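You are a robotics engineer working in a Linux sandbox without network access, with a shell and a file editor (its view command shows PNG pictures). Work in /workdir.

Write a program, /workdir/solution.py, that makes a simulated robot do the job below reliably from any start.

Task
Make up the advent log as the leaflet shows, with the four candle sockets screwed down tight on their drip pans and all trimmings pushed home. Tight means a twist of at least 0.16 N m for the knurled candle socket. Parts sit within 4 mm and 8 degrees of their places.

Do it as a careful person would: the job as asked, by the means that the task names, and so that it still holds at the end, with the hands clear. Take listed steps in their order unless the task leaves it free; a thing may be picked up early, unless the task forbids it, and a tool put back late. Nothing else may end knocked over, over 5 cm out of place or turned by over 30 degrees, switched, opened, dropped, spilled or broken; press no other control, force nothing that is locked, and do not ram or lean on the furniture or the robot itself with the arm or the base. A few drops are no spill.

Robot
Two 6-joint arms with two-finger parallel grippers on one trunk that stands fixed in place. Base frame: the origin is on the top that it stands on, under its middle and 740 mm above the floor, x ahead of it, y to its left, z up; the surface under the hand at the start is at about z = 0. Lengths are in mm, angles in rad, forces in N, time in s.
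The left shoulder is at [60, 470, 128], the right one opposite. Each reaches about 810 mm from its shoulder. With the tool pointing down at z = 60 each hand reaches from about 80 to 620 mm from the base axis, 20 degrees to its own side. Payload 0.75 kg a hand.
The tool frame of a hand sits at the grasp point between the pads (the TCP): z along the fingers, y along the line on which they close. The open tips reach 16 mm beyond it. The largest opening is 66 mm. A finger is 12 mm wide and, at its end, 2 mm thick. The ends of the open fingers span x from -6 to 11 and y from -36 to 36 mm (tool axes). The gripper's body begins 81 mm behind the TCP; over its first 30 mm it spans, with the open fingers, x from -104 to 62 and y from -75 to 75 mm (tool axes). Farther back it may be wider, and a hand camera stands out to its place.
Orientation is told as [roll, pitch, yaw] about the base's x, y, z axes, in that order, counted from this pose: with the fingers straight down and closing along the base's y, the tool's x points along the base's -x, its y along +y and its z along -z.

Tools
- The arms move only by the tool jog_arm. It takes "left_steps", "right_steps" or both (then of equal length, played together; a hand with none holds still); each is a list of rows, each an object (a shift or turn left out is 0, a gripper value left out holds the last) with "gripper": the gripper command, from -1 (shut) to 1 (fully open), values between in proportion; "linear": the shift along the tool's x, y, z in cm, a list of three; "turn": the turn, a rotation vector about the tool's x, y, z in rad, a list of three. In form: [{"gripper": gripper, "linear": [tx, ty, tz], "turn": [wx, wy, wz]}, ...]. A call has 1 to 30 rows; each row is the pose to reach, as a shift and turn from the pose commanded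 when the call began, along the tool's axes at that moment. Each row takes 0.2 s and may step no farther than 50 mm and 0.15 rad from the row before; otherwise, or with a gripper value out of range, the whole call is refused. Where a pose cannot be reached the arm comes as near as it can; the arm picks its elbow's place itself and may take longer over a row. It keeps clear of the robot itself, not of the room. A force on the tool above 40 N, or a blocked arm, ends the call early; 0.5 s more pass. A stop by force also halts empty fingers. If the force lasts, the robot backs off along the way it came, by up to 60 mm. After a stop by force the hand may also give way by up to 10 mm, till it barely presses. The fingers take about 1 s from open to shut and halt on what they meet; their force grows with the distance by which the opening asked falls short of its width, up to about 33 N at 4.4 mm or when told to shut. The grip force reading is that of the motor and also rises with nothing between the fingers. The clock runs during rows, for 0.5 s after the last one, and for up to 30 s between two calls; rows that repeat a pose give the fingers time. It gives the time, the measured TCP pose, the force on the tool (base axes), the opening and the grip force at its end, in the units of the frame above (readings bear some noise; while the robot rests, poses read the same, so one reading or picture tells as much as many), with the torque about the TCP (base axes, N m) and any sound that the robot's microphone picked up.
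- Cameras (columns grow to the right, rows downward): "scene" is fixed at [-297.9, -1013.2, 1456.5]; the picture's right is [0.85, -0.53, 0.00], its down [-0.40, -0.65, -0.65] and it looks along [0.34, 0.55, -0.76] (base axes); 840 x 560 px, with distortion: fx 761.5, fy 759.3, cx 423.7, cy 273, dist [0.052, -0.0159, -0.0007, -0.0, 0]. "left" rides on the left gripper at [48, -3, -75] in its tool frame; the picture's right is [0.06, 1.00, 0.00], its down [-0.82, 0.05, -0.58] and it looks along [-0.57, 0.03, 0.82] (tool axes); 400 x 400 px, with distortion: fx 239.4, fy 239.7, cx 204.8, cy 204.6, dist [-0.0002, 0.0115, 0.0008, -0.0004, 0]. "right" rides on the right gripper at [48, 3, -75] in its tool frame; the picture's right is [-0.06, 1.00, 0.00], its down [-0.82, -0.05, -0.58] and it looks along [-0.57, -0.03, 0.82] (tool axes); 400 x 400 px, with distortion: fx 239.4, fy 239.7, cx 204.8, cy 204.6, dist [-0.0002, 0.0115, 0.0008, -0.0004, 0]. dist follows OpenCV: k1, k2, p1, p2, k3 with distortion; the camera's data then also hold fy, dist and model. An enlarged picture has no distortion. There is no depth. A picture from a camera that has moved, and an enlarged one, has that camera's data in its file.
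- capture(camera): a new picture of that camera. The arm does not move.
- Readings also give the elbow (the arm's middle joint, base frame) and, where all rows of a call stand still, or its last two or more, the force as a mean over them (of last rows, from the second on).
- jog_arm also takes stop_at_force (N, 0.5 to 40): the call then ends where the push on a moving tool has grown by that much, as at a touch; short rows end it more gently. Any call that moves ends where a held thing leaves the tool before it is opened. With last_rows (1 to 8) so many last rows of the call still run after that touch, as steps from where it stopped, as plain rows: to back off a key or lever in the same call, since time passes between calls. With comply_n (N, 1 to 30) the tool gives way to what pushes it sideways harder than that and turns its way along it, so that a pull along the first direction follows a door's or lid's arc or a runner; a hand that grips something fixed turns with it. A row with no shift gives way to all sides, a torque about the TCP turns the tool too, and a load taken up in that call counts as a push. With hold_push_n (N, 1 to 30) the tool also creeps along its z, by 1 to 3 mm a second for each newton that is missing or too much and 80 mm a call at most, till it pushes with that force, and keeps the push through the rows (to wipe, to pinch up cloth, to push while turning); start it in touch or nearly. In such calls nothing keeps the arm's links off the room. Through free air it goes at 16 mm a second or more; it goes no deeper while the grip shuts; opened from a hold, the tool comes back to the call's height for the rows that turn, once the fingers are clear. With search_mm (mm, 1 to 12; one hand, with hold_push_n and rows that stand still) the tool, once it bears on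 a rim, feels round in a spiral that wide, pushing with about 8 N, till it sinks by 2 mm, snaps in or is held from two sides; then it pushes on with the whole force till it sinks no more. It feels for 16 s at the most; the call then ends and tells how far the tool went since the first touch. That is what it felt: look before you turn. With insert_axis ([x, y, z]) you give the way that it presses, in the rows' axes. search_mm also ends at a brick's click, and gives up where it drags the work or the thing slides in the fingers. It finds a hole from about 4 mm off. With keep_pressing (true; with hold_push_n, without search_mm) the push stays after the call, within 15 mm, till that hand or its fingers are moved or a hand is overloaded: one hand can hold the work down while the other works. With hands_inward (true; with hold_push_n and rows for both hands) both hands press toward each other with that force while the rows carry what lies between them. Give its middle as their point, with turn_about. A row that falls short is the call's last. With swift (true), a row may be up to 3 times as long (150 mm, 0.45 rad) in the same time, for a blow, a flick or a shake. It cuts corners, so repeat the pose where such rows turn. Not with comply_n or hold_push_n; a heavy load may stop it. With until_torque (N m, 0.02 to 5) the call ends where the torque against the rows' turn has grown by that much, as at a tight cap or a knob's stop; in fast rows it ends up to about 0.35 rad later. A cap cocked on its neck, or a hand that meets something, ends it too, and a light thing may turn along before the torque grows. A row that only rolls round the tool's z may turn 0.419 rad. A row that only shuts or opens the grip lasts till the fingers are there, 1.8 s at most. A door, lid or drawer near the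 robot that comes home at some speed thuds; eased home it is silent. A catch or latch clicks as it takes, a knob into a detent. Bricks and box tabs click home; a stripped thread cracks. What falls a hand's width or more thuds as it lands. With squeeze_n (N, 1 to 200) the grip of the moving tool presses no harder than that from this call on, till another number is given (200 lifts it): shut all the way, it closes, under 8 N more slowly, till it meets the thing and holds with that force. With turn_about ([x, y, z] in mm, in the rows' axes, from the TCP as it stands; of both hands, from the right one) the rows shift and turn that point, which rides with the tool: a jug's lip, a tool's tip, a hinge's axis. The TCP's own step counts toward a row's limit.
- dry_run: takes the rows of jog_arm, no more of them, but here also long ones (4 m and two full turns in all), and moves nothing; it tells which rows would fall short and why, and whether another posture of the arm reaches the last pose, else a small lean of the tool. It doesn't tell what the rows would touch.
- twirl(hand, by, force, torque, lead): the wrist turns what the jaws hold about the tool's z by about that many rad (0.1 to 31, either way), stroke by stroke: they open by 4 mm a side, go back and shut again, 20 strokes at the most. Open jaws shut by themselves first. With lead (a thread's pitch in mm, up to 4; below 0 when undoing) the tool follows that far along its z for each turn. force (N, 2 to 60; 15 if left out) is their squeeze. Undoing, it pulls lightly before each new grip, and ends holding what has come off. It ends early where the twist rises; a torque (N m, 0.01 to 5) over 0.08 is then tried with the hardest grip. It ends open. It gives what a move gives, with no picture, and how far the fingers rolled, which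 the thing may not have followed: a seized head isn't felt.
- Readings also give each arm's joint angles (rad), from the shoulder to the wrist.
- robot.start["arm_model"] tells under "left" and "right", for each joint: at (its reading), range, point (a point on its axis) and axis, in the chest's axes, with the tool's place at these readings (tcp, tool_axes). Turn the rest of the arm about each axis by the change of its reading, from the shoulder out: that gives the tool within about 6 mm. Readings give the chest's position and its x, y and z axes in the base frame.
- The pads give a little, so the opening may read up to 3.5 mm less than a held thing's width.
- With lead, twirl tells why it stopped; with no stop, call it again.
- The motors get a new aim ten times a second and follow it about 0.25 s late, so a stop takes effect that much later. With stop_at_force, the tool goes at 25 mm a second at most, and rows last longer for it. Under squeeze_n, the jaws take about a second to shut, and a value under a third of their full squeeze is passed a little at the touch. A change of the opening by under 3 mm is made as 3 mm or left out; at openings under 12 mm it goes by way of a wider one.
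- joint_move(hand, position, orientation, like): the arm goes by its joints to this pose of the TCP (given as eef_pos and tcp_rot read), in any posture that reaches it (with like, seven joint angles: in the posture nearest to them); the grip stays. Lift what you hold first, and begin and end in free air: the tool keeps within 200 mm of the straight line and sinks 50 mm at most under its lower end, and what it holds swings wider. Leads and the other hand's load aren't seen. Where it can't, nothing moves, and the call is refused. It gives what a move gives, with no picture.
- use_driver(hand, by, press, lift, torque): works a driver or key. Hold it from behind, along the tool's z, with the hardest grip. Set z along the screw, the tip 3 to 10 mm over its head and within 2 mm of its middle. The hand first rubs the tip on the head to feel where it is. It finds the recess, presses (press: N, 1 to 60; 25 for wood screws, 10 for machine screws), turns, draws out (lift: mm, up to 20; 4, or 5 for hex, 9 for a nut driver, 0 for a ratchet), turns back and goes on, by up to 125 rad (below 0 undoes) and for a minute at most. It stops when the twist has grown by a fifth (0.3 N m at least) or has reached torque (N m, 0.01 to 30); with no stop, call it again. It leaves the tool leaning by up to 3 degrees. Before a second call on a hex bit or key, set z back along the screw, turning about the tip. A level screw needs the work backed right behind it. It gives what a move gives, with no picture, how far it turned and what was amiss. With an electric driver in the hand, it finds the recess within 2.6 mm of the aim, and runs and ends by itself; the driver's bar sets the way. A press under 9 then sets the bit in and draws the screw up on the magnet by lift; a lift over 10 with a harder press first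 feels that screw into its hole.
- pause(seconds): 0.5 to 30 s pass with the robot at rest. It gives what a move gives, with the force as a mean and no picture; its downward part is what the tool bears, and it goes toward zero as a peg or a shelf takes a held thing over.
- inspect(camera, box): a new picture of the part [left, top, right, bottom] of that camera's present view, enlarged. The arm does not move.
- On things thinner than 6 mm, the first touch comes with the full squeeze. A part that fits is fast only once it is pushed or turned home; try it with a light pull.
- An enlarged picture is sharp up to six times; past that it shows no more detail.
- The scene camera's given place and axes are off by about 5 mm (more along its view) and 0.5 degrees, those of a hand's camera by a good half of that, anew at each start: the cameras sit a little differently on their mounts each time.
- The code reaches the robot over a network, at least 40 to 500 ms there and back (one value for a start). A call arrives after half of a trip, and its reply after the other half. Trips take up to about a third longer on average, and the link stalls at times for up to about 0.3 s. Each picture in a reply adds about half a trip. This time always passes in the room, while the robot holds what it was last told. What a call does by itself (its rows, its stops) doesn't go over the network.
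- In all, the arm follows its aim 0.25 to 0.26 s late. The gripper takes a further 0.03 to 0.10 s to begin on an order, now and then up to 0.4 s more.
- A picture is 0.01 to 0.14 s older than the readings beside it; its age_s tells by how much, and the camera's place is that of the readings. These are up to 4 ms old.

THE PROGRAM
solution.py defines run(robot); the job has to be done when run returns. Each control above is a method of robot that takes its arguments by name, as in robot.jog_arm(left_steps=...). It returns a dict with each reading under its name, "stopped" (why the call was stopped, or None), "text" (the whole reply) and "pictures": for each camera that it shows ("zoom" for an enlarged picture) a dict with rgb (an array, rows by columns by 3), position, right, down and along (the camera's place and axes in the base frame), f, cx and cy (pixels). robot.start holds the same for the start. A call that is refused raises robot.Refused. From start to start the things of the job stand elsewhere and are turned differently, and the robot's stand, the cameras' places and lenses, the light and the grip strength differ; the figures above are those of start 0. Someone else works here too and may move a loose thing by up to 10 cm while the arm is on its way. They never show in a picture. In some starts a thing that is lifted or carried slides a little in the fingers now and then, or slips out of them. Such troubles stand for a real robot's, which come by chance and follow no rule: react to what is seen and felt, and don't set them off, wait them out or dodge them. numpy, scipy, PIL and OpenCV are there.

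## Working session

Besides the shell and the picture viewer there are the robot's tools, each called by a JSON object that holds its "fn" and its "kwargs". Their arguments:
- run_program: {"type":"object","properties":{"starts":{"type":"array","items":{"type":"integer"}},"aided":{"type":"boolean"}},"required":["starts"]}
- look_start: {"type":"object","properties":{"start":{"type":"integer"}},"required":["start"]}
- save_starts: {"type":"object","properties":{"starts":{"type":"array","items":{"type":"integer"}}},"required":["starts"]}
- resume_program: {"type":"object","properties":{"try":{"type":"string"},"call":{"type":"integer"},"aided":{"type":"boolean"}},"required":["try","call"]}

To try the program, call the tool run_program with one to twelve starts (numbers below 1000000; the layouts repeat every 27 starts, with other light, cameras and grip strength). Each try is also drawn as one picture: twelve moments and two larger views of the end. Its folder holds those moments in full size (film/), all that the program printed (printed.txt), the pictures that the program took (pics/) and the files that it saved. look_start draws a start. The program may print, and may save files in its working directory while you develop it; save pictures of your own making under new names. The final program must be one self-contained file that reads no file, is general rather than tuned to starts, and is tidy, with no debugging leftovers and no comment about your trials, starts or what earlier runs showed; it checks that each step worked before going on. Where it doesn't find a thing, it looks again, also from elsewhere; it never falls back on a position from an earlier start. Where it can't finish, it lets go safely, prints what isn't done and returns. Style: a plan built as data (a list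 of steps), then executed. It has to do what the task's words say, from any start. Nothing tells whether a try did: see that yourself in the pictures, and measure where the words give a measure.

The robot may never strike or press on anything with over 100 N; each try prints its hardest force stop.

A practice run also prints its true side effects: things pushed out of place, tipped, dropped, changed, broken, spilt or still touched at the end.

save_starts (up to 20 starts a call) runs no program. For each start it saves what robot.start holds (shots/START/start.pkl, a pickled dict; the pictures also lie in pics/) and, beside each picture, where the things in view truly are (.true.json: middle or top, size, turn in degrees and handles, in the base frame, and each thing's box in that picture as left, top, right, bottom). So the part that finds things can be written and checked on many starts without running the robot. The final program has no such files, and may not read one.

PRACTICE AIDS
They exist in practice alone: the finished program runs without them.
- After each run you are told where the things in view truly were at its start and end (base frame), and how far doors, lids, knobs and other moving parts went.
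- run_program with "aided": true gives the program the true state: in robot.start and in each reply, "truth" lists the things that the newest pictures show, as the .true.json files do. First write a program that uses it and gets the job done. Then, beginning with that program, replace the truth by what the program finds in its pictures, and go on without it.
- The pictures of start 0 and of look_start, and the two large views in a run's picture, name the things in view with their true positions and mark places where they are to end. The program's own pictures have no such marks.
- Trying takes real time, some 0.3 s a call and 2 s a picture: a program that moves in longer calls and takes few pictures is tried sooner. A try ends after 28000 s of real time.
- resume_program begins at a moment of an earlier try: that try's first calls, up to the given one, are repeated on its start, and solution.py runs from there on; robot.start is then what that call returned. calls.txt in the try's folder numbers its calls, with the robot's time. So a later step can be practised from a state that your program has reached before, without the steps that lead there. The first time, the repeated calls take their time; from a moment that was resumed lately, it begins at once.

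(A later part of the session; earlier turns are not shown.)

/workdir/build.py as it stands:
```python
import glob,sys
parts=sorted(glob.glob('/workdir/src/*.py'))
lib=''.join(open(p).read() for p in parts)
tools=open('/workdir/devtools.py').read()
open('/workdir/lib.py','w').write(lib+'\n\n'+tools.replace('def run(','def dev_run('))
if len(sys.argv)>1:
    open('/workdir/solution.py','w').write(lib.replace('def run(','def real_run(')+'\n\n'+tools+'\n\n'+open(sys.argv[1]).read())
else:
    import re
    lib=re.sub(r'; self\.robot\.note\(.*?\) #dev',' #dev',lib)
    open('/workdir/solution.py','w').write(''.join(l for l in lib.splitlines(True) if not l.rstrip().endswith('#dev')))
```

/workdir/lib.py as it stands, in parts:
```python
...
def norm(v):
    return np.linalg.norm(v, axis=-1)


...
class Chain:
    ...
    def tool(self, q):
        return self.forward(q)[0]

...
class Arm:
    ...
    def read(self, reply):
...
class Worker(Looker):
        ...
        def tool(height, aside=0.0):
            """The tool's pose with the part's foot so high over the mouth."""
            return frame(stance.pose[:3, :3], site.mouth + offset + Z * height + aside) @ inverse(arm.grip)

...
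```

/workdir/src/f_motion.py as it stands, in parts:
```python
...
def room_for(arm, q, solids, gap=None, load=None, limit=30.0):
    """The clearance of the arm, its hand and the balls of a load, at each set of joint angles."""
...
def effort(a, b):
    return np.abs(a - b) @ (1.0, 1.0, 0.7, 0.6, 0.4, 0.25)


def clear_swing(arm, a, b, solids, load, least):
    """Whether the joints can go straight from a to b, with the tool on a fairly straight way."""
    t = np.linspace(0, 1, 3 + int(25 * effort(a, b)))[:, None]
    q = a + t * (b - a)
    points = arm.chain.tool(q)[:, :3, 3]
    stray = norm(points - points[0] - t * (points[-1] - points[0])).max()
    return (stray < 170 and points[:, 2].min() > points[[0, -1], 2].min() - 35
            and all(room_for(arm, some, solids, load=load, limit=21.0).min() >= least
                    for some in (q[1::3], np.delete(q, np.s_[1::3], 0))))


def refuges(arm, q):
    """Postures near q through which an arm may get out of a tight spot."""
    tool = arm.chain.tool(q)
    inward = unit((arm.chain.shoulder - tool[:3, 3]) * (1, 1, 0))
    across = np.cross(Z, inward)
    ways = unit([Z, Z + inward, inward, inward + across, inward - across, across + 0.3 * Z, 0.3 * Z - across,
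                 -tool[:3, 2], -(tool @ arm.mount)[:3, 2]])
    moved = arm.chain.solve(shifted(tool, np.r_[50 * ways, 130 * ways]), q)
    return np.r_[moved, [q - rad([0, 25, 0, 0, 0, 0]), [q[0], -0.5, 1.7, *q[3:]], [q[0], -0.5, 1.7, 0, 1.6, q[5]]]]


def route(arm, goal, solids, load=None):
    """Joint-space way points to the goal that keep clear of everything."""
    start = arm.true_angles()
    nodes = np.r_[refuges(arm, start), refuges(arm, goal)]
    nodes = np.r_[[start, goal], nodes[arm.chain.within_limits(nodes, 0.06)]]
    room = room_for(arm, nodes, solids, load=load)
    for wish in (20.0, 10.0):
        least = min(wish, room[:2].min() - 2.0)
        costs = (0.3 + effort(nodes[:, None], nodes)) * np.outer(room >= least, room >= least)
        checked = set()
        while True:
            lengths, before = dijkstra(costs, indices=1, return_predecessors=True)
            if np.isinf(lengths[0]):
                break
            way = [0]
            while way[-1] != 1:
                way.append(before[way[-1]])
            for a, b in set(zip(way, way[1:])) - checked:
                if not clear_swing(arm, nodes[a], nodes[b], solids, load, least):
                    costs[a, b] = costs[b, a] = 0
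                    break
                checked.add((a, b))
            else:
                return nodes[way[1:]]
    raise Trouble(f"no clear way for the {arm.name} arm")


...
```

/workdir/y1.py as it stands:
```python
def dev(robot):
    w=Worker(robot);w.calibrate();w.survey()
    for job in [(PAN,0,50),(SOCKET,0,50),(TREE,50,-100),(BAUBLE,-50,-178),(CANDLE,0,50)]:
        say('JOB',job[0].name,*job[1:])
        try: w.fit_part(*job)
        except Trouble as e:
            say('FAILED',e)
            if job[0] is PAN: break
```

```bash
cd /workdir && cat src/j_work.py devtools.py fake.py sh.py
```

```text
# ------------------------------------------------------------------ working

HOVER = 9.0
TRIES = 4
PUSH = 30
TWIST = 0.24
ASIDE = np.r_[np.zeros((3, 3)), 1.2 * dome([0], 5)[[0, 2, 4, 1, 3]]]
PADS = frame(position=(FINGER_MIDDLE, 0, 7))


class Worker(Looker):
    """Picks the parts and puts them in their places."""

    def fit_part(self, kind, x, y):
        """Bring a part of this kind to its place on the log, in as many hops as it takes."""
        part, shunned = None, []
        for _ in range(TRIES):
            goal = self.world.home(kind, x, y)
            try:
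                if part not in self.world.parts:
                    part, shunned = self.choose(kind, goal), []
                scenes = self.sight(part)
                if scenes is None:
                    self.world.parts.remove(part)
                    self.search(kind, part.middle)
                    continue
                hop = plan_hop(self.arms, self.world, part, goal, shunned)
                if hop is None:
                    raise Trouble(f"no way to take the {kind.name}")
                say(' hop', hop.arm.name, 'pitch %.0f w %.0f cost %.1f' % (np.degrees(grasps_of(kind).pitches[hop.grasp]), grasps_of(kind).widths[hop.grasp], hop.cost), hop.site.point, hop.site.tilt, 'final' * hop.site.final) #dev
                shunned.append((hop.arm, hop.grasp))
                self.pick(part, hop, scenes)
                self.place(hop.arm, hop.site, hop.place)
                shunned = []
                if hop.site.final and self.is_home(part, goal):
                    part.home = goal
                    return
            except Trouble as why:
                say(' TROUBLE', why) #dev
                self.recover()
        raise Trouble("it would not go in place")

    def choose(self, kind, goal):
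        def loose():
            return [part for part in self.world.parts if part.kind is kind and not part.home]

        if not loose():
            self.search(kind)
        if not loose():
            raise Trouble(f"no {kind.name} to be seen")
        return min(loose(), key=lambda part: norm(part.middle - goal.point))

    def pick(self, part, hop, scenes):
        arm, kind, grasps = hop.arm, part.kind, grasps_of(part.kind)
        self.robot.tag = 'pick ' + kind.name #dev
        planned = Part(kind, shifted(hop.pick.pose, Z * part.bias))
        tool, back = planned.pose @ grasps.tools[hop.grasp], frame(position=-Z * BACK_OFF)
        self.park(arm.partner)
        arm.fingers(hop.pick.opening)
        self.come_to(arm, tool @ back, hop.pick.q)
        view = arm.look(planned.middle, 60)
        scene = view, in_the_way(view, planned.middle, self.world.solids(part))
        seen = fit(planned, [scene], (7, 5, 3, 2, 1.5), (5, 5, 1.5, 1e-3, 1e-3, 0.05), 1.5, 0.2)
        shift = seen.middle - planned.middle
        say('  pre', shift, 'q %.2f' % seen.quality, 'bias %.1f' % part.bias); self.robot.note([view], seen) #dev
        if seen.quality < 0.6 * LEAST_QUALITY[kind]:
            raise Trouble(f"the {kind.name} is not where it was")
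        tool = seen.pose @ grasps.tools[hop.grasp]
        arm.glide(tool @ frame(position=-Z * 22))
        arm.glide(tool, step=4.0, free=False, stop_at_force=18)
        miss = arm.pose[:3, 3] - tool[:3, 3]
        arm.relax()
        width, gap = grasps.widths[hop.grasp], arm.fingers(0)
        arm.width = width
        say('  grip miss', miss, 'gap', gap, 'of', width, 'F', arm.force) #dev
        if not max(width - 6, 1.5) < gap < width + 4:
            raise Trouble(f"the fingers missed the {kind.name}")
        arm.held, arm.grip = part, inverse(arm.pose) @ seen.pose
        arm.grip[1, 3] = inverse(grasps.tools[hop.grasp])[1, 3]
        start = arm.pose
        arm.glide(shifted(start, Z * 26), step=4.0, free=False)
        say('  lifted', arm.pose[:3, 3] - start[:3, 3], 'gap', arm.gap, 'F', arm.force) #dev
        arm.glide(shifted(start, Z * 65), free=False)
        self.feel(arm)

    def feel(self, arm):
        """Make sure by the opening that the part is still in the fingers."""
        if arm.gap < 0.3 * arm.width:
            name, arm.held = arm.held.kind.name, None
            raise Trouble(f"the {name} has slipped out of the fingers")

    def observe(self, arm, site):
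        """Have the other hand look how the held part stands to the site; gives by how much that is news (mm)."""
        part, world = arm.held, self.world
        self.robot.tag = 'observe ' + part.kind.name #dev
        arm.relax()
        marks = [part.middle] if part.kind is PAN else [site.mouth + Z * 3, site.mouth + Z * 14]
        elevations = (42, 33, 52, 25) if part.kind is PAN else (27, 20, 35, 44, 52)
        views = list(self.look_twice(arm.partner, site.mouth + Z * 20, elevations, 85, marks, [part], 210))
        sockets = [other for other in world.parts if other.kind is SOCKET and norm(other.foot - site.point) < 25]
        if part.kind is CANDLE and sockets:
            marks = [socket_in(view, sockets[0], self.obstacles(arm.partner, sockets[0])) for view in views]
        else:
            marks = [holes_in(view, world.holes(part), self.obstacles(arm.partner)) for view in views]
        change = self.register(views, marks, site.mouth)
        if site.mouth[2] > LOG_HEIGHT / 2:
            site.point = apply(change, site.point)
        part.pose = arm.pose @ arm.grip
        scenes = []
        for view in views:
            view.pose = arm.pose @ inverse(view.partner) @ view.pose
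            scenes.append((view, in_the_way(view, part.middle, self.obstacles(arm.partner, part))))
        self.feel(arm)
        seen = self.fit_held(arm, scenes)
        say('  observe', brief(seen), 'foot change', seen.foot - part.foot, 'axis change %.1f' % np.degrees(angle_between(seen.axis, part.axis)), 'at', seen.foot - site.mouth); self.robot.note(views, seen) #dev
        news = norm(seen.foot - part.foot) + 40 * angle_between(seen.axis, part.axis)
        arm.grip, part.pose = inverse(arm.pose) @ seen.pose, seen.pose
        return news

    def fit_held(self, arm, scenes):
        """Fit the held part, which may have swivelled or slid between the pads."""
        kind, axes, tries = arm.held.kind, arm.pose[:3, :3], []
        for angle, slide in itertools.product(rad([0, -12, 12, -26, 26, -42, 42]), (0, -7, 7)):
            grip = PADS @ frame(turn(Y * angle)) @ inverse(PADS) @ arm.grip @ frame(position=Z * slide)
            part = fit(Part(kind, arm.pose @ grip), scenes, (6, 4, 3, 2), (5, 2, 5, 0.07, 0.15, 0.07), 2.0, 0.5, axes)
            tries.append((part.score - 4 * abs(angle) - 0.15 * abs(slide), part))
        best = max(tries, key=lambda entry: entry[0])[1]
        return fit(best, scenes, (2, 1.5, 1.2, 1.2), (3, 2, 3, 0.04, 0.06, 0.04), 1.0, 0.3, axes)

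    def place(self, arm, site, stance):
        part = arm.held

        def tool(height, aside=0.0):
            """The tool's pose with the part's foot so high over the mouth."""
            return frame(stance.pose[:3, :3], site.mouth + offset + Z * height + aside) @ inverse(arm.grip)

        offset = stance.pose[:3, 3] - site.point
        self.come_to(arm, tool(HOVER + 5), stance.q)
        self.feel(arm)
        if site.tilt:
            arm.glide(tool(-3), step=2.0, free=False)
        else:
            self.enter(arm, site, tool)
        self.robot.tag = 'place ' + part.kind.name #dev
        if site.final and part.kind is SOCKET:
            self.screw(arm, site)
        elif site.final and part.kind is not PAN:
            self.push_home(arm, site, tool)
        self.robot.tag = 'seated ' + part.kind.name; arm.partner.look(site.mouth, 60) #dev
        self.let_go(arm, stance.opening)
        part.pose = frame(stance.pose[:3, :3], site.point + offset)
        self.park(arm.partner)

    def enter(self, arm, site, tool):
        """Line the held part up over the site and lower it until it is seen to have gone in."""
        part = arm.held
        for aside in ASIDE:
            for _ in range(3):
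                if self.observe(arm, site) < 8:
                    break
                self.check_room(arm, tool(HOVER))
                arm.glide(tool(HOVER + 10), tool(HOVER))
            self.robot.tag = 'place ' + part.kind.name #dev
            self.check_room(arm, tool(-site.entry))
            for _ in range(5):
                arm.glide(tool(HOVER + 4, aside), tool(3.0, aside), step=3.0)
                say('  over', part.foot - site.mouth - aside) #dev
                if norm((part.foot - site.mouth - aside)[:2]) < (0.8 if site.entry else 3):
                    break
            if part.kind in (PAN, SOCKET) and site.entry:
                arm.jog([{}] * 10, hold_push_n=8, search_mm=3, insert_axis=(-arm.pose[2, :3]).tolist())
                arm.resync()
                say('  search', part.foot - site.mouth, 'F', arm.force, 'gap', arm.gap, arm.reply['time_s'], extra(arm.reply)[:250]) #dev
            else:
                arm.glide(tool(-5.5 if site.entry else -3, aside), step=1.5, free=False)
                say('  probe', aside, part.foot - site.mouth, 'F', arm.force, 'gap', arm.gap) #dev
            self.feel(arm)
            if not site.entry:
                return
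            self.observe(arm, site)
            x, y, z = part.foot - site.mouth
            if math.hypot(x, y) < 2.5 and z < {PAN: -7, SOCKET: 1}.get(part.kind, -2.2):
                return
            arm.glide(shifted(arm.pose, Z * (HOVER + 3 - z)), step=3.0, free=False)
        raise Trouble(f"the {part.kind.name} finds no way in")

    def check_room(self, arm, tool):
        q = arm.chain.solve(tool, arm.true_angles())
        if not (arm.chain.within_limits(q, 0.03) and room_for(arm, q, self.world.solids(arm.held))[0] > -4):
            raise Trouble(f"the {arm.held.kind.name} sits too askew in the fingers")

    def push_home(self, arm, site, tool):
        part, force = arm.held, 8
        for _ in range(10):
            height = (part.foot - site.mouth)[2]
            arm.press(tool(height - 3), part.foot, force)
            sunk = height - (part.foot - site.mouth)[2]
            say('  press', force, part.foot - site.point, 'F', arm.force, 'gap', arm.gap, 'click' * ('click' in arm.reply['text'])) #dev
            if (sunk < 1 and arm.force[2] > PUSH - 3) or (part.foot - site.point)[2] < -3:
                break
            force += np.clip(PUSH - arm.force[2], -3, 7) * (sunk < 3)
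        arm.press(arm.pose, part.foot, 0)

    def screw(self, arm, site):
        for _ in range(6):
            arm.partner.look(site.mouth, 45) #dev
            arm.call("twirl", hand=arm.name, by=20, force=15, torque=TWIST, lead=1.0)
            arm.resync()
            say('  twirl', arm.pose[:3, 3] - site.point, arm.gap, arm.reply['time_s'], extra(arm.reply)) #dev
            if 'no stop' not in arm.reply['text'] and arm.reply['stopped']:
                return

    def let_go(self, arm, opening):
        arm.relax()
        arm.held = None
        arm.fingers(opening)
        arm.glide(arm.pose @ frame(position=-Z * BACK_OFF), step=7.0, free=False)

    def put_down(self, arm):
        """Lay what an arm holds on a free spot of the table, as low as the grip lets it."""
        part, solids = arm.held, self.obstacles(arm)
        arm.glide(shifted(arm.pose, Z * 40), step=5.0, free=False)
        leans = frame(turn(np.outer(rad([0, -20, 20, -35, 35, -50, 50]), Y)) @ DOWN)
        tools = (SPINS[::2, None] @ leans).reshape(-1, 4, 4)
        balls = np.r_[hand_balls(arm.gap + 14), load_of(arm)]
        lowest = (apply(tools, balls[:, :3])[..., 2] - balls[:, 3]).min(1)
        middles = apply(tools @ arm.grip, part.kind.middle)
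        spots = np.array([[x, y, 0] for x in (180, 220) for y in range(-160, 201, 40)], float)
        shifts = spots[:, None] - middles * (1, 1, 0) + np.outer(1 - lowest, Z)
        tools = shifted(tools, shifts).reshape(-1, 4, 4)
        index, q = solve_all(arm, tools, 0.2)
        cost = apply(tools[index] @ arm.grip, part.kind.middle)[:, 2] / 10 + awkwardness(q)
        best = first_clear(arm, q, cost, [solid for solid in solids if solid is not TABLE], 25, load=load_of(arm))
        if best is not None:
            self.come_to(arm, shifted(tools[index[best]], Z * 15), q[best])
            arm.glide(shifted(tools[index[best]], -Z * 2), step=3.0, free=False)
        self.let_go(arm, min(OPEN, arm.gap + 14))

    def is_home(self, part, goal):
        """Look whether a part sits straight and all the way down in its place."""
        if self.sight(part) is None:
            return False
        miss = part.foot + Z * part.bias - goal.point
        say(' home?', miss, 'tilt %.1f' % np.degrees(part.tilt)) #dev
        return norm(miss[:2]) < 5 and miss[2] < 6 and part.tilt < 0.12

    def recover(self):
        """After a mishap: empty the hands gently and take them out of the way."""
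        for arm in sorted(self.arms, key=lambda arm: arm.pose[2, 3] < 200 and arm.gap < OPEN - 3):
            try:
                if arm.held:
                    self.put_down(arm)
                elif arm.pose[2, 3] < 200 and arm.gap < OPEN - 3:
                    self.let_go(arm, min(OPEN, max(arm.gap, arm.width) + 14))
                self.park(arm)
            except Trouble as why:
                say(' RECOVER', why) #dev
                continue
import pickle, time, traceback
np.set_printoptions(precision=1,suppress=True,linewidth=170)
class Rec:
    def __init__(self,robot):
        self.r=robot;self.start=robot.start;self.Refused=robot.Refused;self.log=[];self.tag=None;self.n=0;self.truth=robot.start.get('truth');self.t=0;self.notes=[];REC.append(self)
    def __getattr__(self,name):
        def f(**k):
            self.n+=1
            try: r=getattr(self.r,name)(**k)
            except self.Refused as e: self.log.append((name,k,str(e),self.tag,self.n));say('REFUSED',name,e);raise
            self.log.append((name,k,r,self.tag,self.n));self.truth=r.get('truth',self.truth);self.t=r.get('time_s',self.t);return r
        return f
    def note(self,views,*parts):
        for v in views:
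            im=np.ascontiguousarray(v.rgb[...,::-1]).copy()
            for p in parts:
                for u in outline(p.kind,p.pose,v,[],2.5)[1]: cv2.circle(im,np.round(u*8).astype(int),6,(0,255,0),-1,cv2.LINE_AA,3)
            self.notes.append((self.n,self.tag,cv2.imencode('.jpg',im,[1,90])[1]))
    def save(self): pickle.dump((self.start,self.log),open('rec.pkl','wb'));pickle.dump(self.notes,open('notes.pkl','wb'))
def run(robot):
    robot=Rec(robot);t=time.time()
    try: dev(robot)
    except BaseException: print(traceback.format_exc()[-1200:])
    robot.save();open('log.txt','w').write('\n'.join(SAID));print('real %.0f s, cpu %.0f'%(time.time()-t,time.process_time()))
SAID=[];REC=[]
def say(*a): SAID.append(('%d %ds '%(REC[0].n,REC[0].t) if REC else '')+' '.join(str(x) for x in a))
def brief(p): return '%s %s t%.0f q%.2f'%(p.kind.name,p.middle,np.degrees(p.tilt),p.quality)
def extra(r): return str(r['stopped'])+' | '+' '.join(l for l in r['text'].split('\n') if not l.startswith(('left_','right_','chest','time_s','truth','left joints','right joints')))[:400]
"control-flow test: ideal arms, belief is truth"
import sys,time,copy,traceback
import lib
from p1 import *
class Sim:
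    class Refused(Exception): pass
    def __init__(s,start):
        s.start=start;s.c={n:Chain(n,start) for n in SIDES};s.q={n:s.c[n].from_reading(start[n+'_joint angles']) for n in SIDES};s.gap={n:66. for n in SIDES};s.width=0;s.t=0;s.n=0
    def note(s,*a): pass
    def reply(s,**k):
        s.n+=1;r={'stopped':None,'text':'','time_s':s.t}
        for n in SIDES:
            T=s.c[n].tool(s.q[n]);r.update({n+'_joint angles':s.c[n].to_reading(s.q[n]),n+'_eef_pos':T[:3,3],n+'_tcp_rot':Rotation.from_matrix(T[:3,:3]@DOWN).as_euler('xyz'),n+'_finger_gap':s.gap[n],n+'_wrist_force':[0,0,0],n+'_ft_torque':[0,0,0]})
        r.update(k);return r
    def joint_move(s,hand,position,like,orientation): q=s.c[hand].from_reading(like);s.t+=1.5+abs(q-s.q[hand]).max();s.q[hand]=q;return s.reply()
    def jog_arm(s,left_steps=None,right_steps=None,**k):
        n,rows=('left',left_steps) if left_steps else ('right',right_steps);assert len(rows)<=30;T=s.c[n].tool(s.q[n]);s.t+=.8+.2*len(rows)
        for r in rows:
            if 'gripper' in r: s.gap[n]=(r['gripper']+1)*33 or s.width
            if 'linear' in r: s.q[n]=s.c[n].solve(T@frame(turn(r['turn']),np.array(r['linear'])*10),s.q[n]);assert np.isfinite(s.q[n]).all()
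        if 'search_mm' in k: s.q[n]=s.c[n].solve(shifted(T,-Z*13),s.q[n])
        return s.reply()
    def twirl(s,**k): return s.reply(stopped='torque',text='it stopped: the twist rose')
    def pause(s,**k): return s.reply()
    def inspect(s,camera,box):
        a=s.w.arms[camera=='right'];C=a.chain.tool(s.q[camera])@a.told_mount;s.t+=.5;s.n+=1
        return {'pictures':{'zoom':dict(rgb=np.zeros((400,400,3),'u1'),f=240.,cx=200,cy=200,position=C[:3,3],right=C[:3,0],down=C[:3,1],along=C[:3,2])}}
Arm.lead=lambda s,q,h:0*q
lib.fit=lambda p,*a,**k:Part(p.kind,p.pose,10,.5)
lib.recognise=lambda K,pt,*a:Part(K,frame(position=pt),-99,0)
lib.dark_dots=lambda *a:np.zeros((0,2))
_plan=lib.plan_hop
def plan(*a,**k):
    h=_plan(*a,**k)
    if h: sim.width=grasps_of(a[2].kind).widths[h.grasp]
    return h
lib.plan_hop=plan
_route=lib.route;seen=set()
def route2(arm,goal,solids,load=None):
    try: return _route(arm,goal,solids,load)
    except Trouble:
        a=arm.true_angles();key=a.tobytes()+goal.tobytes()
        if key not in seen:
            seen.add(key);t=np.linspace(0,1,13)[:,None];Q=a+t*(goal-a);r=room_for(arm,Q,solids,load=load);i=r.argmin();k=np.argmin([room_for(arm,Q[i],[x],load=load)[0] for x in solids])
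            print(arm.name,traceback.extract_stack()[-3].name,'from',arm.pose[:3,3],'to',arm.chain.tool(goal)[:3,3],r.round(),'solid',k-len(solids),solids[k].low,solids[k].high)
        raise
lib.route=route2
for s in map(int,sys.argv[2:]):
    arms,world=layout(s,np.random.default_rng(s+int(sys.argv[1])));sim=Sim(arms[0].robot.start);w=sim.w=Worker(sim);lib.SAID.clear();t0=time.time();lib.REC[:]=[sim]
    w.calibration.log=w.world.log=world.log
    if len(sys.argv)==3:
        w.calibration.add=lambda v:5;lib.grey_of=lambda v:0;w.calibrate();print('views',len(w.survey_views),len(w.scan()),sim.t)
    w.world=world
    for a in w.arms: w.park(a)
    for K,x,y in JOBS:
        lib.say('JOB',K.name,x,y)
        try: w.fit_part(K,x,y)
        except Trouble as e: lib.say('FAILED',K.name,e)
    open('v/fake%d.txt'%s,'w').write('\n'.join(lib.SAID))
    bad=[l.split(' ',2)[2].strip() for l in lib.SAID if 'TROUBLE' in l or 'FAILED' in l]
    print(s,'calls',sim.n,'t %.0f cpu %.0f'%(sim.t,time.time()-t0),{b:bad.count(b) for b in bad},flush=True)
"sh.py run regex cols width first last [raw]: fitted overlays (and raw pictures) between two call numbers"
import pickle,sys,re,cv2,numpy as np
from mont import mont
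d='runs/'+sys.argv[1];lo,hi=int(sys.argv[5]),int(sys.argv[6])
L=[(n,t,cv2.imdecode(j,1)) for n,t,j in pickle.load(open(d+'/notes.pkl','rb'))]
start,log=pickle.load(open(d+'/rec.pkl','rb'))
L+=[(n,t,list(r['pictures'].values())[0]['rgb'][...,::-1]) for name,k,r,t,n in log if name in('inspect','capture') and (len(sys.argv)>7 or re.match('blocked|seated|place|scene',t or ''))]
L=sorted([e for e in L if lo<=e[0]<=hi and re.search(sys.argv[2],e[1] or '')],key=lambda e:e[0])
print(len(L));cv2.imwrite('v/a.png',mont([e[2] for e in L],int(sys.argv[3]),int(sys.argv[4]),['%d %s'%e[:2] for e in L]))
```

```bash
cd /workdir; cat p1.py; ls runs; ls shots | head -40
```

```text
from replay import *
import json,glob,time
JOBS=[(PAN,0,y) for y in(-150,-50,50,150)]+[(SOCKET,0,y) for y in(-150,-50,50,150)]+[(TREE,50,100),(STAR,50,0),(TREE,50,-100),(BAUBLE,-50,178),(CONE,-50,100),(FLOWER,-50,0),(CONE,-50,-100),(BAUBLE,-50,-178)]+[(CANDLE,0,y) for y in(-150,-50,50,150)]
def layout(s,rng):
    start=pickle.load(open(f'shots/{s}/start.pkl','rb'));arms=[Arm(Fake(start),n) for n in SIDES];T={}
    for f in glob.glob(f'shots/{s}/pics/*.true.json'):
        for t in json.load(open(f))['things']: T[(t['name'],tuple(t['centre']))]=t
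    T=list(T.values());dy=50 if s in(4,23) else 0
    w=World(flat(378,10+dy,0,LOG_HEIGHT));C=np.array(sorted(t['centre'] for t in T if 'red advent' in t['name']));d=C[-1]-C[0];yaw=np.arctan2(d[1],d[0])
    w.fixtures={LEFT_BOARD:Part(LEFT_BOARD,flat(*C.mean(0)[:2],yaw)@flat(0,-62,0)),RIGHT_BOARD:Part(RIGHT_BOARD,flat(364,-315+dy,0)@(flat(-10,0,0) if s==2 else flat(-22,16,0) if s==13 else np.eye(4))),LEAFLET:Part(LEAFLET,flat(530,10+dy,0))}
    def add(K,c,tilt):
        best=None;S=w.solids()[1:]
        for k in range(40):
            R=turn(Z*rng.uniform(0,7))@turn(X*rad(tilt));p=Part(K,frame(R,c-R@[0,0,K.height/2]));g=min(clearance(apply(p.pose,K.corners)[None],0.,S)[0],0)
            if best is None or g>best[0]: best=g,p
        return best
    for t in T:
        K=[k for n,k in KN.items() if n in t['name']][0];w.parts.append(add(K,np.array(t['centre']),t['tilt'])[1])
    for K,n,lo,hi,z,tl in((SOCKET,4,(170,80),(560,490),14,90),(PAN,4,(170,80),(560,490),5.5,0),(BAUBLE,2,(150,-350),(270,0),11,73),(FLOWER,1,(100,-370),(210,-300),25,0),(TREE,2,(480,-380),(620,-200),14,104)):
        while sum(p.kind is K for p in w.parts)<n:
            g,p=add(K,np.r_[rng.uniform(lo,hi),z],tl)
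            if g>=0: w.parts.append(p)
    return arms,w
def choose(w,K,goal): return min((p for p in w.parts if p.kind is K and not p.home),key=lambda p:norm(p.middle-goal.point))
if __name__=='__main__':
  for s in map(int,sys.argv[1:]):
    arms,w=layout(s,np.random.default_rng(s));t0=time.time();out=[];n=0
    for K,x,y in JOBS:
        goal=w.home(K,x,y);p=choose(w,K,goal);o='%s(%d,%d t%d)'%(K.name[-4:],*p.middle[:2],np.degrees(p.tilt));bad=0
        for k in range(5):
            h=plan_hop(arms,w,p,goal);n+=1
            if not h: o+=' NONE';bad=1;break
            g=grasps_of(K);o+=' %s%d/w%d c%.1f>%s'%(h.arm.name[0],np.degrees(g.pitches[h.grasp]),g.widths[h.grasp],h.cost,'' if h.site.final else '(%d,%d,%d%s)'%(*h.site.point,' lie' if h.site.tilt else ''));p.pose=h.place.pose
            bad|=h.cost>2.2 or k>1
            if h.site.final: break
        p.pose=site_poses(K,goal)[0];p.home=goal
        if bad or len(sys.argv)==2: out.append(o)
    print(s,n,'%.0f s'%(time.time()-t0),*out,sep='\n  ' if len(sys.argv)==2 else ' | ',flush=True)
002_start1
004_start4
005_start0
005_start4
006_start1
006_start2
006_start3
006_start5
006_start6
006_start7
007_start13
007_start5
008_start13
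008_start2
008_start9
009_start0
009_start10
009_start19
009_start20
009_start23
009_start25
010_start0
011_start0
012_start0
012_start9
013_start0
013_start9
0
1
10
11
12
13
14
15
16
17
18
19
2
20
21
22
23
24
25
26
3
4
5
6
7
8
9
```

View /workdir/start0/pics/000_scene.png

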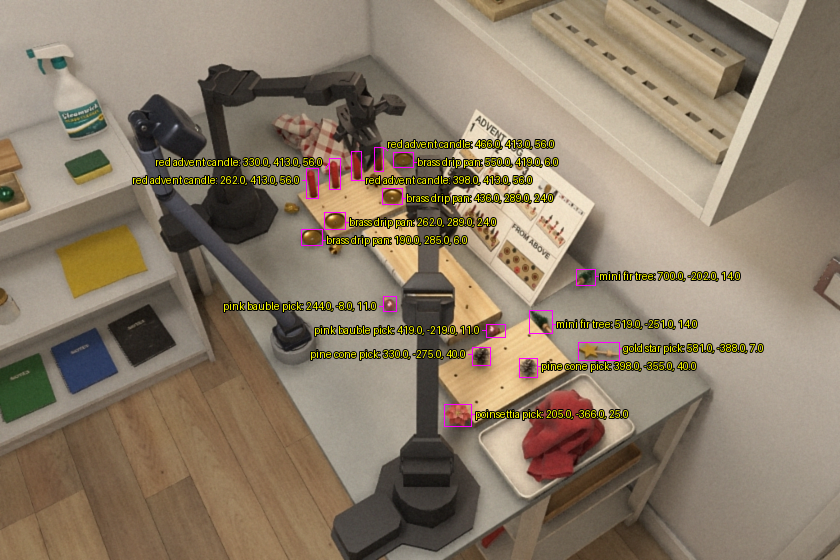

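```bash
cd /workdir && python3 - <<'E'
import re
p='src/f_motion.py';s=open(p).read()
a=s.index('def clear_swing');b=s.index('def refuges')
s=s[:a]+'''def clear_swing(arm, a, b, solids, load, least):
    """Whether the joints can go straight from a to b."""
    q = np.linspace(a, b, 3 + int(25 * effort(a, b)))
    return all(room_for(arm, some, solids, load=load, limit=21.0).min() >= least
               for some in (q[1::3], np.delete(q, np.s_[1::3], 0)))


def stages(arm, a, b):
    """A swing, split into stages on which the tool neither strays nor sags much."""
    points = arm.chain.tool(np.linspace(a, b, 15))[:, :3, 3]
    stray = norm(points - np.linspace(points[0], points[-1], 15)).max()
    if stray < 150 and points[:, 2].min() > points[[0, -1], 2].min() - 35:
        return [b]
    return stages(arm, a, (a + b) / 2) + stages(arm, (a + b) / 2, b)


'''+s[b:]
s=s.replace("                return nodes[way[1:]]\n","                return [stage for a, b in zip(way, way[1:]) for stage in stages(arm, nodes[a], nodes[b])]\n")
open(p,'w').write(s)
E
python3 build.py y1.py && timeout 500 python3 fake.py 0 2 0
```

```text
2 calls 1118 t 2054 cpu 22 {}
0 calls 1111 t 2054 cpu 19 {'TROUBLE no way to take the tree': 4, 'FAILED tree it would not go in place': 1, 'TROUBLE no way to take the bauble': 4, 'FAILED bauble it would not go in place': 1}
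```

{"fn": "run_program", "kwargs": {"starts": [0,9,13], "aided": true}}

```text
start 0: the program ran to its end; ended at 527 s after 274 calls; force stops 0; side effects: none; picture: runs/014_start0/film.png
truly, at the start (base frame, mm): brass drip pan middle [262.0, 289.0, 24.0], turned -90.0 degrees; red advent candle middle [262.0, 413.0, 56.0], turned -90.0 degrees; brass drip pan middle [436.0, 289.0, 24.0], turned 145.0 degrees; red advent candle middle [330.0, 413.0, 56.0], turned -90.0 degrees; brass drip pan middle [190.0, 285.0, 6.0], turned 167.0 degrees; red advent candle middle [398.0, 413.0, 56.0], turned -90.0 degrees; brass drip pan middle [550.0, 419.0, 6.0], turned 27.0 degrees; red advent candle middle [466.0, 413.0, 56.0], turned -90.0 degrees; mini fir tree middle [519.0, -251.0, 14.0], turned -26.0 degrees; mini fir tree middle [700.0, -202.0, 14.0], turned 65.0 degrees; gold star pick middle [581.0, -388.0, 7.0], turned -132.0 degrees; pine cone pick middle [330.0, -275.0, 40.0], turned -90.0 degrees; pine cone pick middle [398.0, -355.0, 40.0], turned -90.0 degrees; pink bauble pick middle [244.0, -8.0, 11.0], turned -9.0 degrees; pink bauble pick middle [419.0, -219.0, 11.0], turned -104.0 degrees; poinsettia pick middle [205.0, -366.0, 25.0], turned -99.0 degrees
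truly, at the end (base frame, mm): brass drip pan middle [262.0, 289.0, 24.0], turned -90.0 degrees; red advent candle middle [262.0, 413.0, 56.0], turned -90.0 degrees; brass drip pan middle [235.0, 82.0, 6.0], turned 97.0 degrees; red advent candle middle [330.0, 413.0, 56.0], turned -90.0 degrees; brass drip pan middle [190.0, 285.0, 6.0], turned 167.0 degrees; red advent candle middle [398.0, 413.0, 56.0], turned -90.0 degrees; brass drip pan middle [550.0, 419.0, 6.0], turned 27.0 degrees; red advent candle middle [466.0, 413.0, 56.0], turned -90.0 degrees; mini fir tree middle [519.0, -251.0, 14.0], turned -26.0 degrees; mini fir tree middle [700.0, -202.0, 14.0], turned 65.0 degrees; gold star pick middle [581.0, -388.0, 7.0], turned -132.0 degrees; pine cone pick middle [330.0, -275.0, 40.0], turned -90.0 degrees; pine cone pick middle [398.0, -355.0, 40.0], turned -90.0 degrees; pink bauble pick middle [244.0, -8.0, 11.0], turned -9.0 degrees; poinsettia pick middle [205.0, -366.0, 25.0], turned -99.0 degrees; knurled candle socket middle [192.0, 401.0, 14.0], turned -137.0 degrees
real 542 s, cpu 39

start 9: the program ran to its end; ended at 529 s after 315 calls; force stops 0; side effects: none; picture: runs/014_start9/film.png
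truly, at the start (base frame, mm): brass drip pan middle [262.0, 289.0, 24.0], turned -90.0 degrees; red advent candle middle [262.0, 413.0, 56.0], turned -90.0 degrees; brass drip pan middle [364.0, 267.0, 24.0], turned -146.0 degrees; red advent candle middle [330.0, 413.0, 56.0], turned -90.0 degrees; brass drip pan middle [561.0, 347.0, 6.0], turned 14.0 degrees; red advent candle middle [398.0, 413.0, 56.0], turned -90.0 degrees; brass drip pan middle [470.0, 261.0, 24.0], turned 56.0 degrees; red advent candle middle [466.0, 413.0, 56.0], turned -90.0 degrees; mini fir tree middle [479.0, -203.0, 14.0], turned -54.0 degrees; mini fir tree middle [398.0, -275.0, 54.0], turned -90.0 degrees; gold star pick middle [625.0, -338.0, 7.0], turned 41.0 degrees; pine cone pick middle [330.0, -275.0, 40.0], turned -90.0 degrees; pine cone pick middle [604.0, -255.0, 34.0], turned 94.0 degrees; pink bauble pick middle [230.0, -135.0, 11.0], turned -125.0 degrees; pink bauble pick middle [330.0, -355.0, 35.0], turned -90.0 degrees; poinsettia pick middle [212.0, -366.0, 25.0], turned 159.0 degrees
truly, at the end (base frame, mm): brass drip pan middle [262.0, 289.0, 24.0], turned -90.0 degrees; red advent candle middle [262.0, 413.0, 56.0], turned -90.0 degrees; brass drip pan middle [184.0, -31.0, 6.0], turned -159.0 degrees; red advent candle middle [330.0, 413.0, 56.0], turned -90.0 degrees; brass drip pan middle [561.0, 347.0, 6.0], turned 14.0 degrees; red advent candle middle [398.0, 413.0, 56.0], turned -90.0 degrees; brass drip pan middle [470.0, 261.0, 24.0], turned 56.0 degrees; red advent candle middle [466.0, 413.0, 56.0], turned -90.0 degrees; mini fir tree middle [479.0, -203.0, 14.0], turned -54.0 degrees; mini fir tree middle [398.0, -275.0, 54.0], turned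 -90.0 degrees; gold star pick middle [625.0, -338.0, 7.0], turned 41.0 degrees; pine cone pick middle [330.0, -275.0, 40.0], turned -90.0 degrees; pine cone pick middle [604.0, -255.0, 34.0], turned 94.0 degrees; pink bauble pick middle [230.0, -135.0, 11.0], turned -125.0 degrees; pink bauble pick middle [330.0, -355.0, 35.0], turned -90.0 degrees; poinsettia pick middle [212.0, -366.0, 25.0], turned 159.0 degrees
real 572 s, cpu 43

start 13: the program ran to its end; ended at 532 s after 301 calls; force stops 0; side effects: none; picture: runs/014_start13/film.png
truly, at the start (base frame, mm): brass drip pan middle [252.0, 284.0, 24.0], turned -88.0 degrees; red advent candle middle [248.0, 408.0, 56.0], turned -88.0 degrees; brass drip pan middle [351.0, 274.0, 24.0], turned 40.0 degrees; red advent candle middle [316.0, 410.0, 56.0], turned -88.0 degrees; brass drip pan middle [206.0, 169.0, 6.0], turned -37.0 degrees; red advent candle middle [384.0, 412.0, 56.0], turned -88.0 degrees; brass drip pan middle [455.0, 290.0, 24.0], turned -88.0 degrees; red advent candle middle [452.0, 414.0, 56.0], turned -88.0 degrees; mini fir tree middle [445.0, -338.0, 54.0], turned -89.0 degrees; mini fir tree middle [376.0, -259.0, 54.0], turned -89.0 degrees; gold star pick middle [444.0, -258.0, 52.0], turned -89.0 degrees; pine cone pick middle [308.0, -260.0, 40.0], turned -89.0 degrees; pine cone pick middle [544.0, -378.0, 34.0], turned -87.0 degrees; pink bauble pick middle [251.0, -200.0, 11.0], turned 142.0 degrees; pink bauble pick middle [584.0, -297.0, 11.0], turned 128.0 degrees; poinsettia pick middle [241.0, -340.0, 31.0], turned -89.0 degrees
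truly, at the end (base frame, mm): brass drip pan middle [252.0, 284.0, 24.0], turned -88.0 degrees; red advent candle middle [248.0, 408.0, 56.0], turned -88.0 degrees; brass drip pan middle [351.0, 274.0, 24.0], turned 40.0 degrees; red advent candle middle [316.0, 410.0, 56.0], turned -88.0 degrees; brass drip pan middle [185.0, -153.0, 6.0], turned -68.0 degrees; red advent candle middle [384.0, 412.0, 56.0], turned -88.0 degrees; brass drip pan middle [455.0, 290.0, 24.0], turned -88.0 degrees; red advent candle middle [452.0, 414.0, 56.0], turned -88.0 degrees; mini fir tree middle [445.0, -338.0, 54.0], turned -89.0 degrees; mini fir tree middle [376.0, -259.0, 54.0], turned -89.0 degrees; gold star pick middle [444.0, -258.0, 52.0], turned -89.0 degrees; pine cone pick middle [308.0, -260.0, 40.0], turned -89.0 degrees; pine cone pick middle [544.0, -378.0, 34.0], turned -87.0 degrees; pink bauble pick middle [251.0, -200.0, 11.0], turned 142.0 degrees; pink bauble pick middle [584.0, -297.0, 11.0], turned 128.0 degrees; poinsettia pick middle [241.0, -340.0, 31.0], turned -89.0 degrees
real 535 s, cpu 39
```

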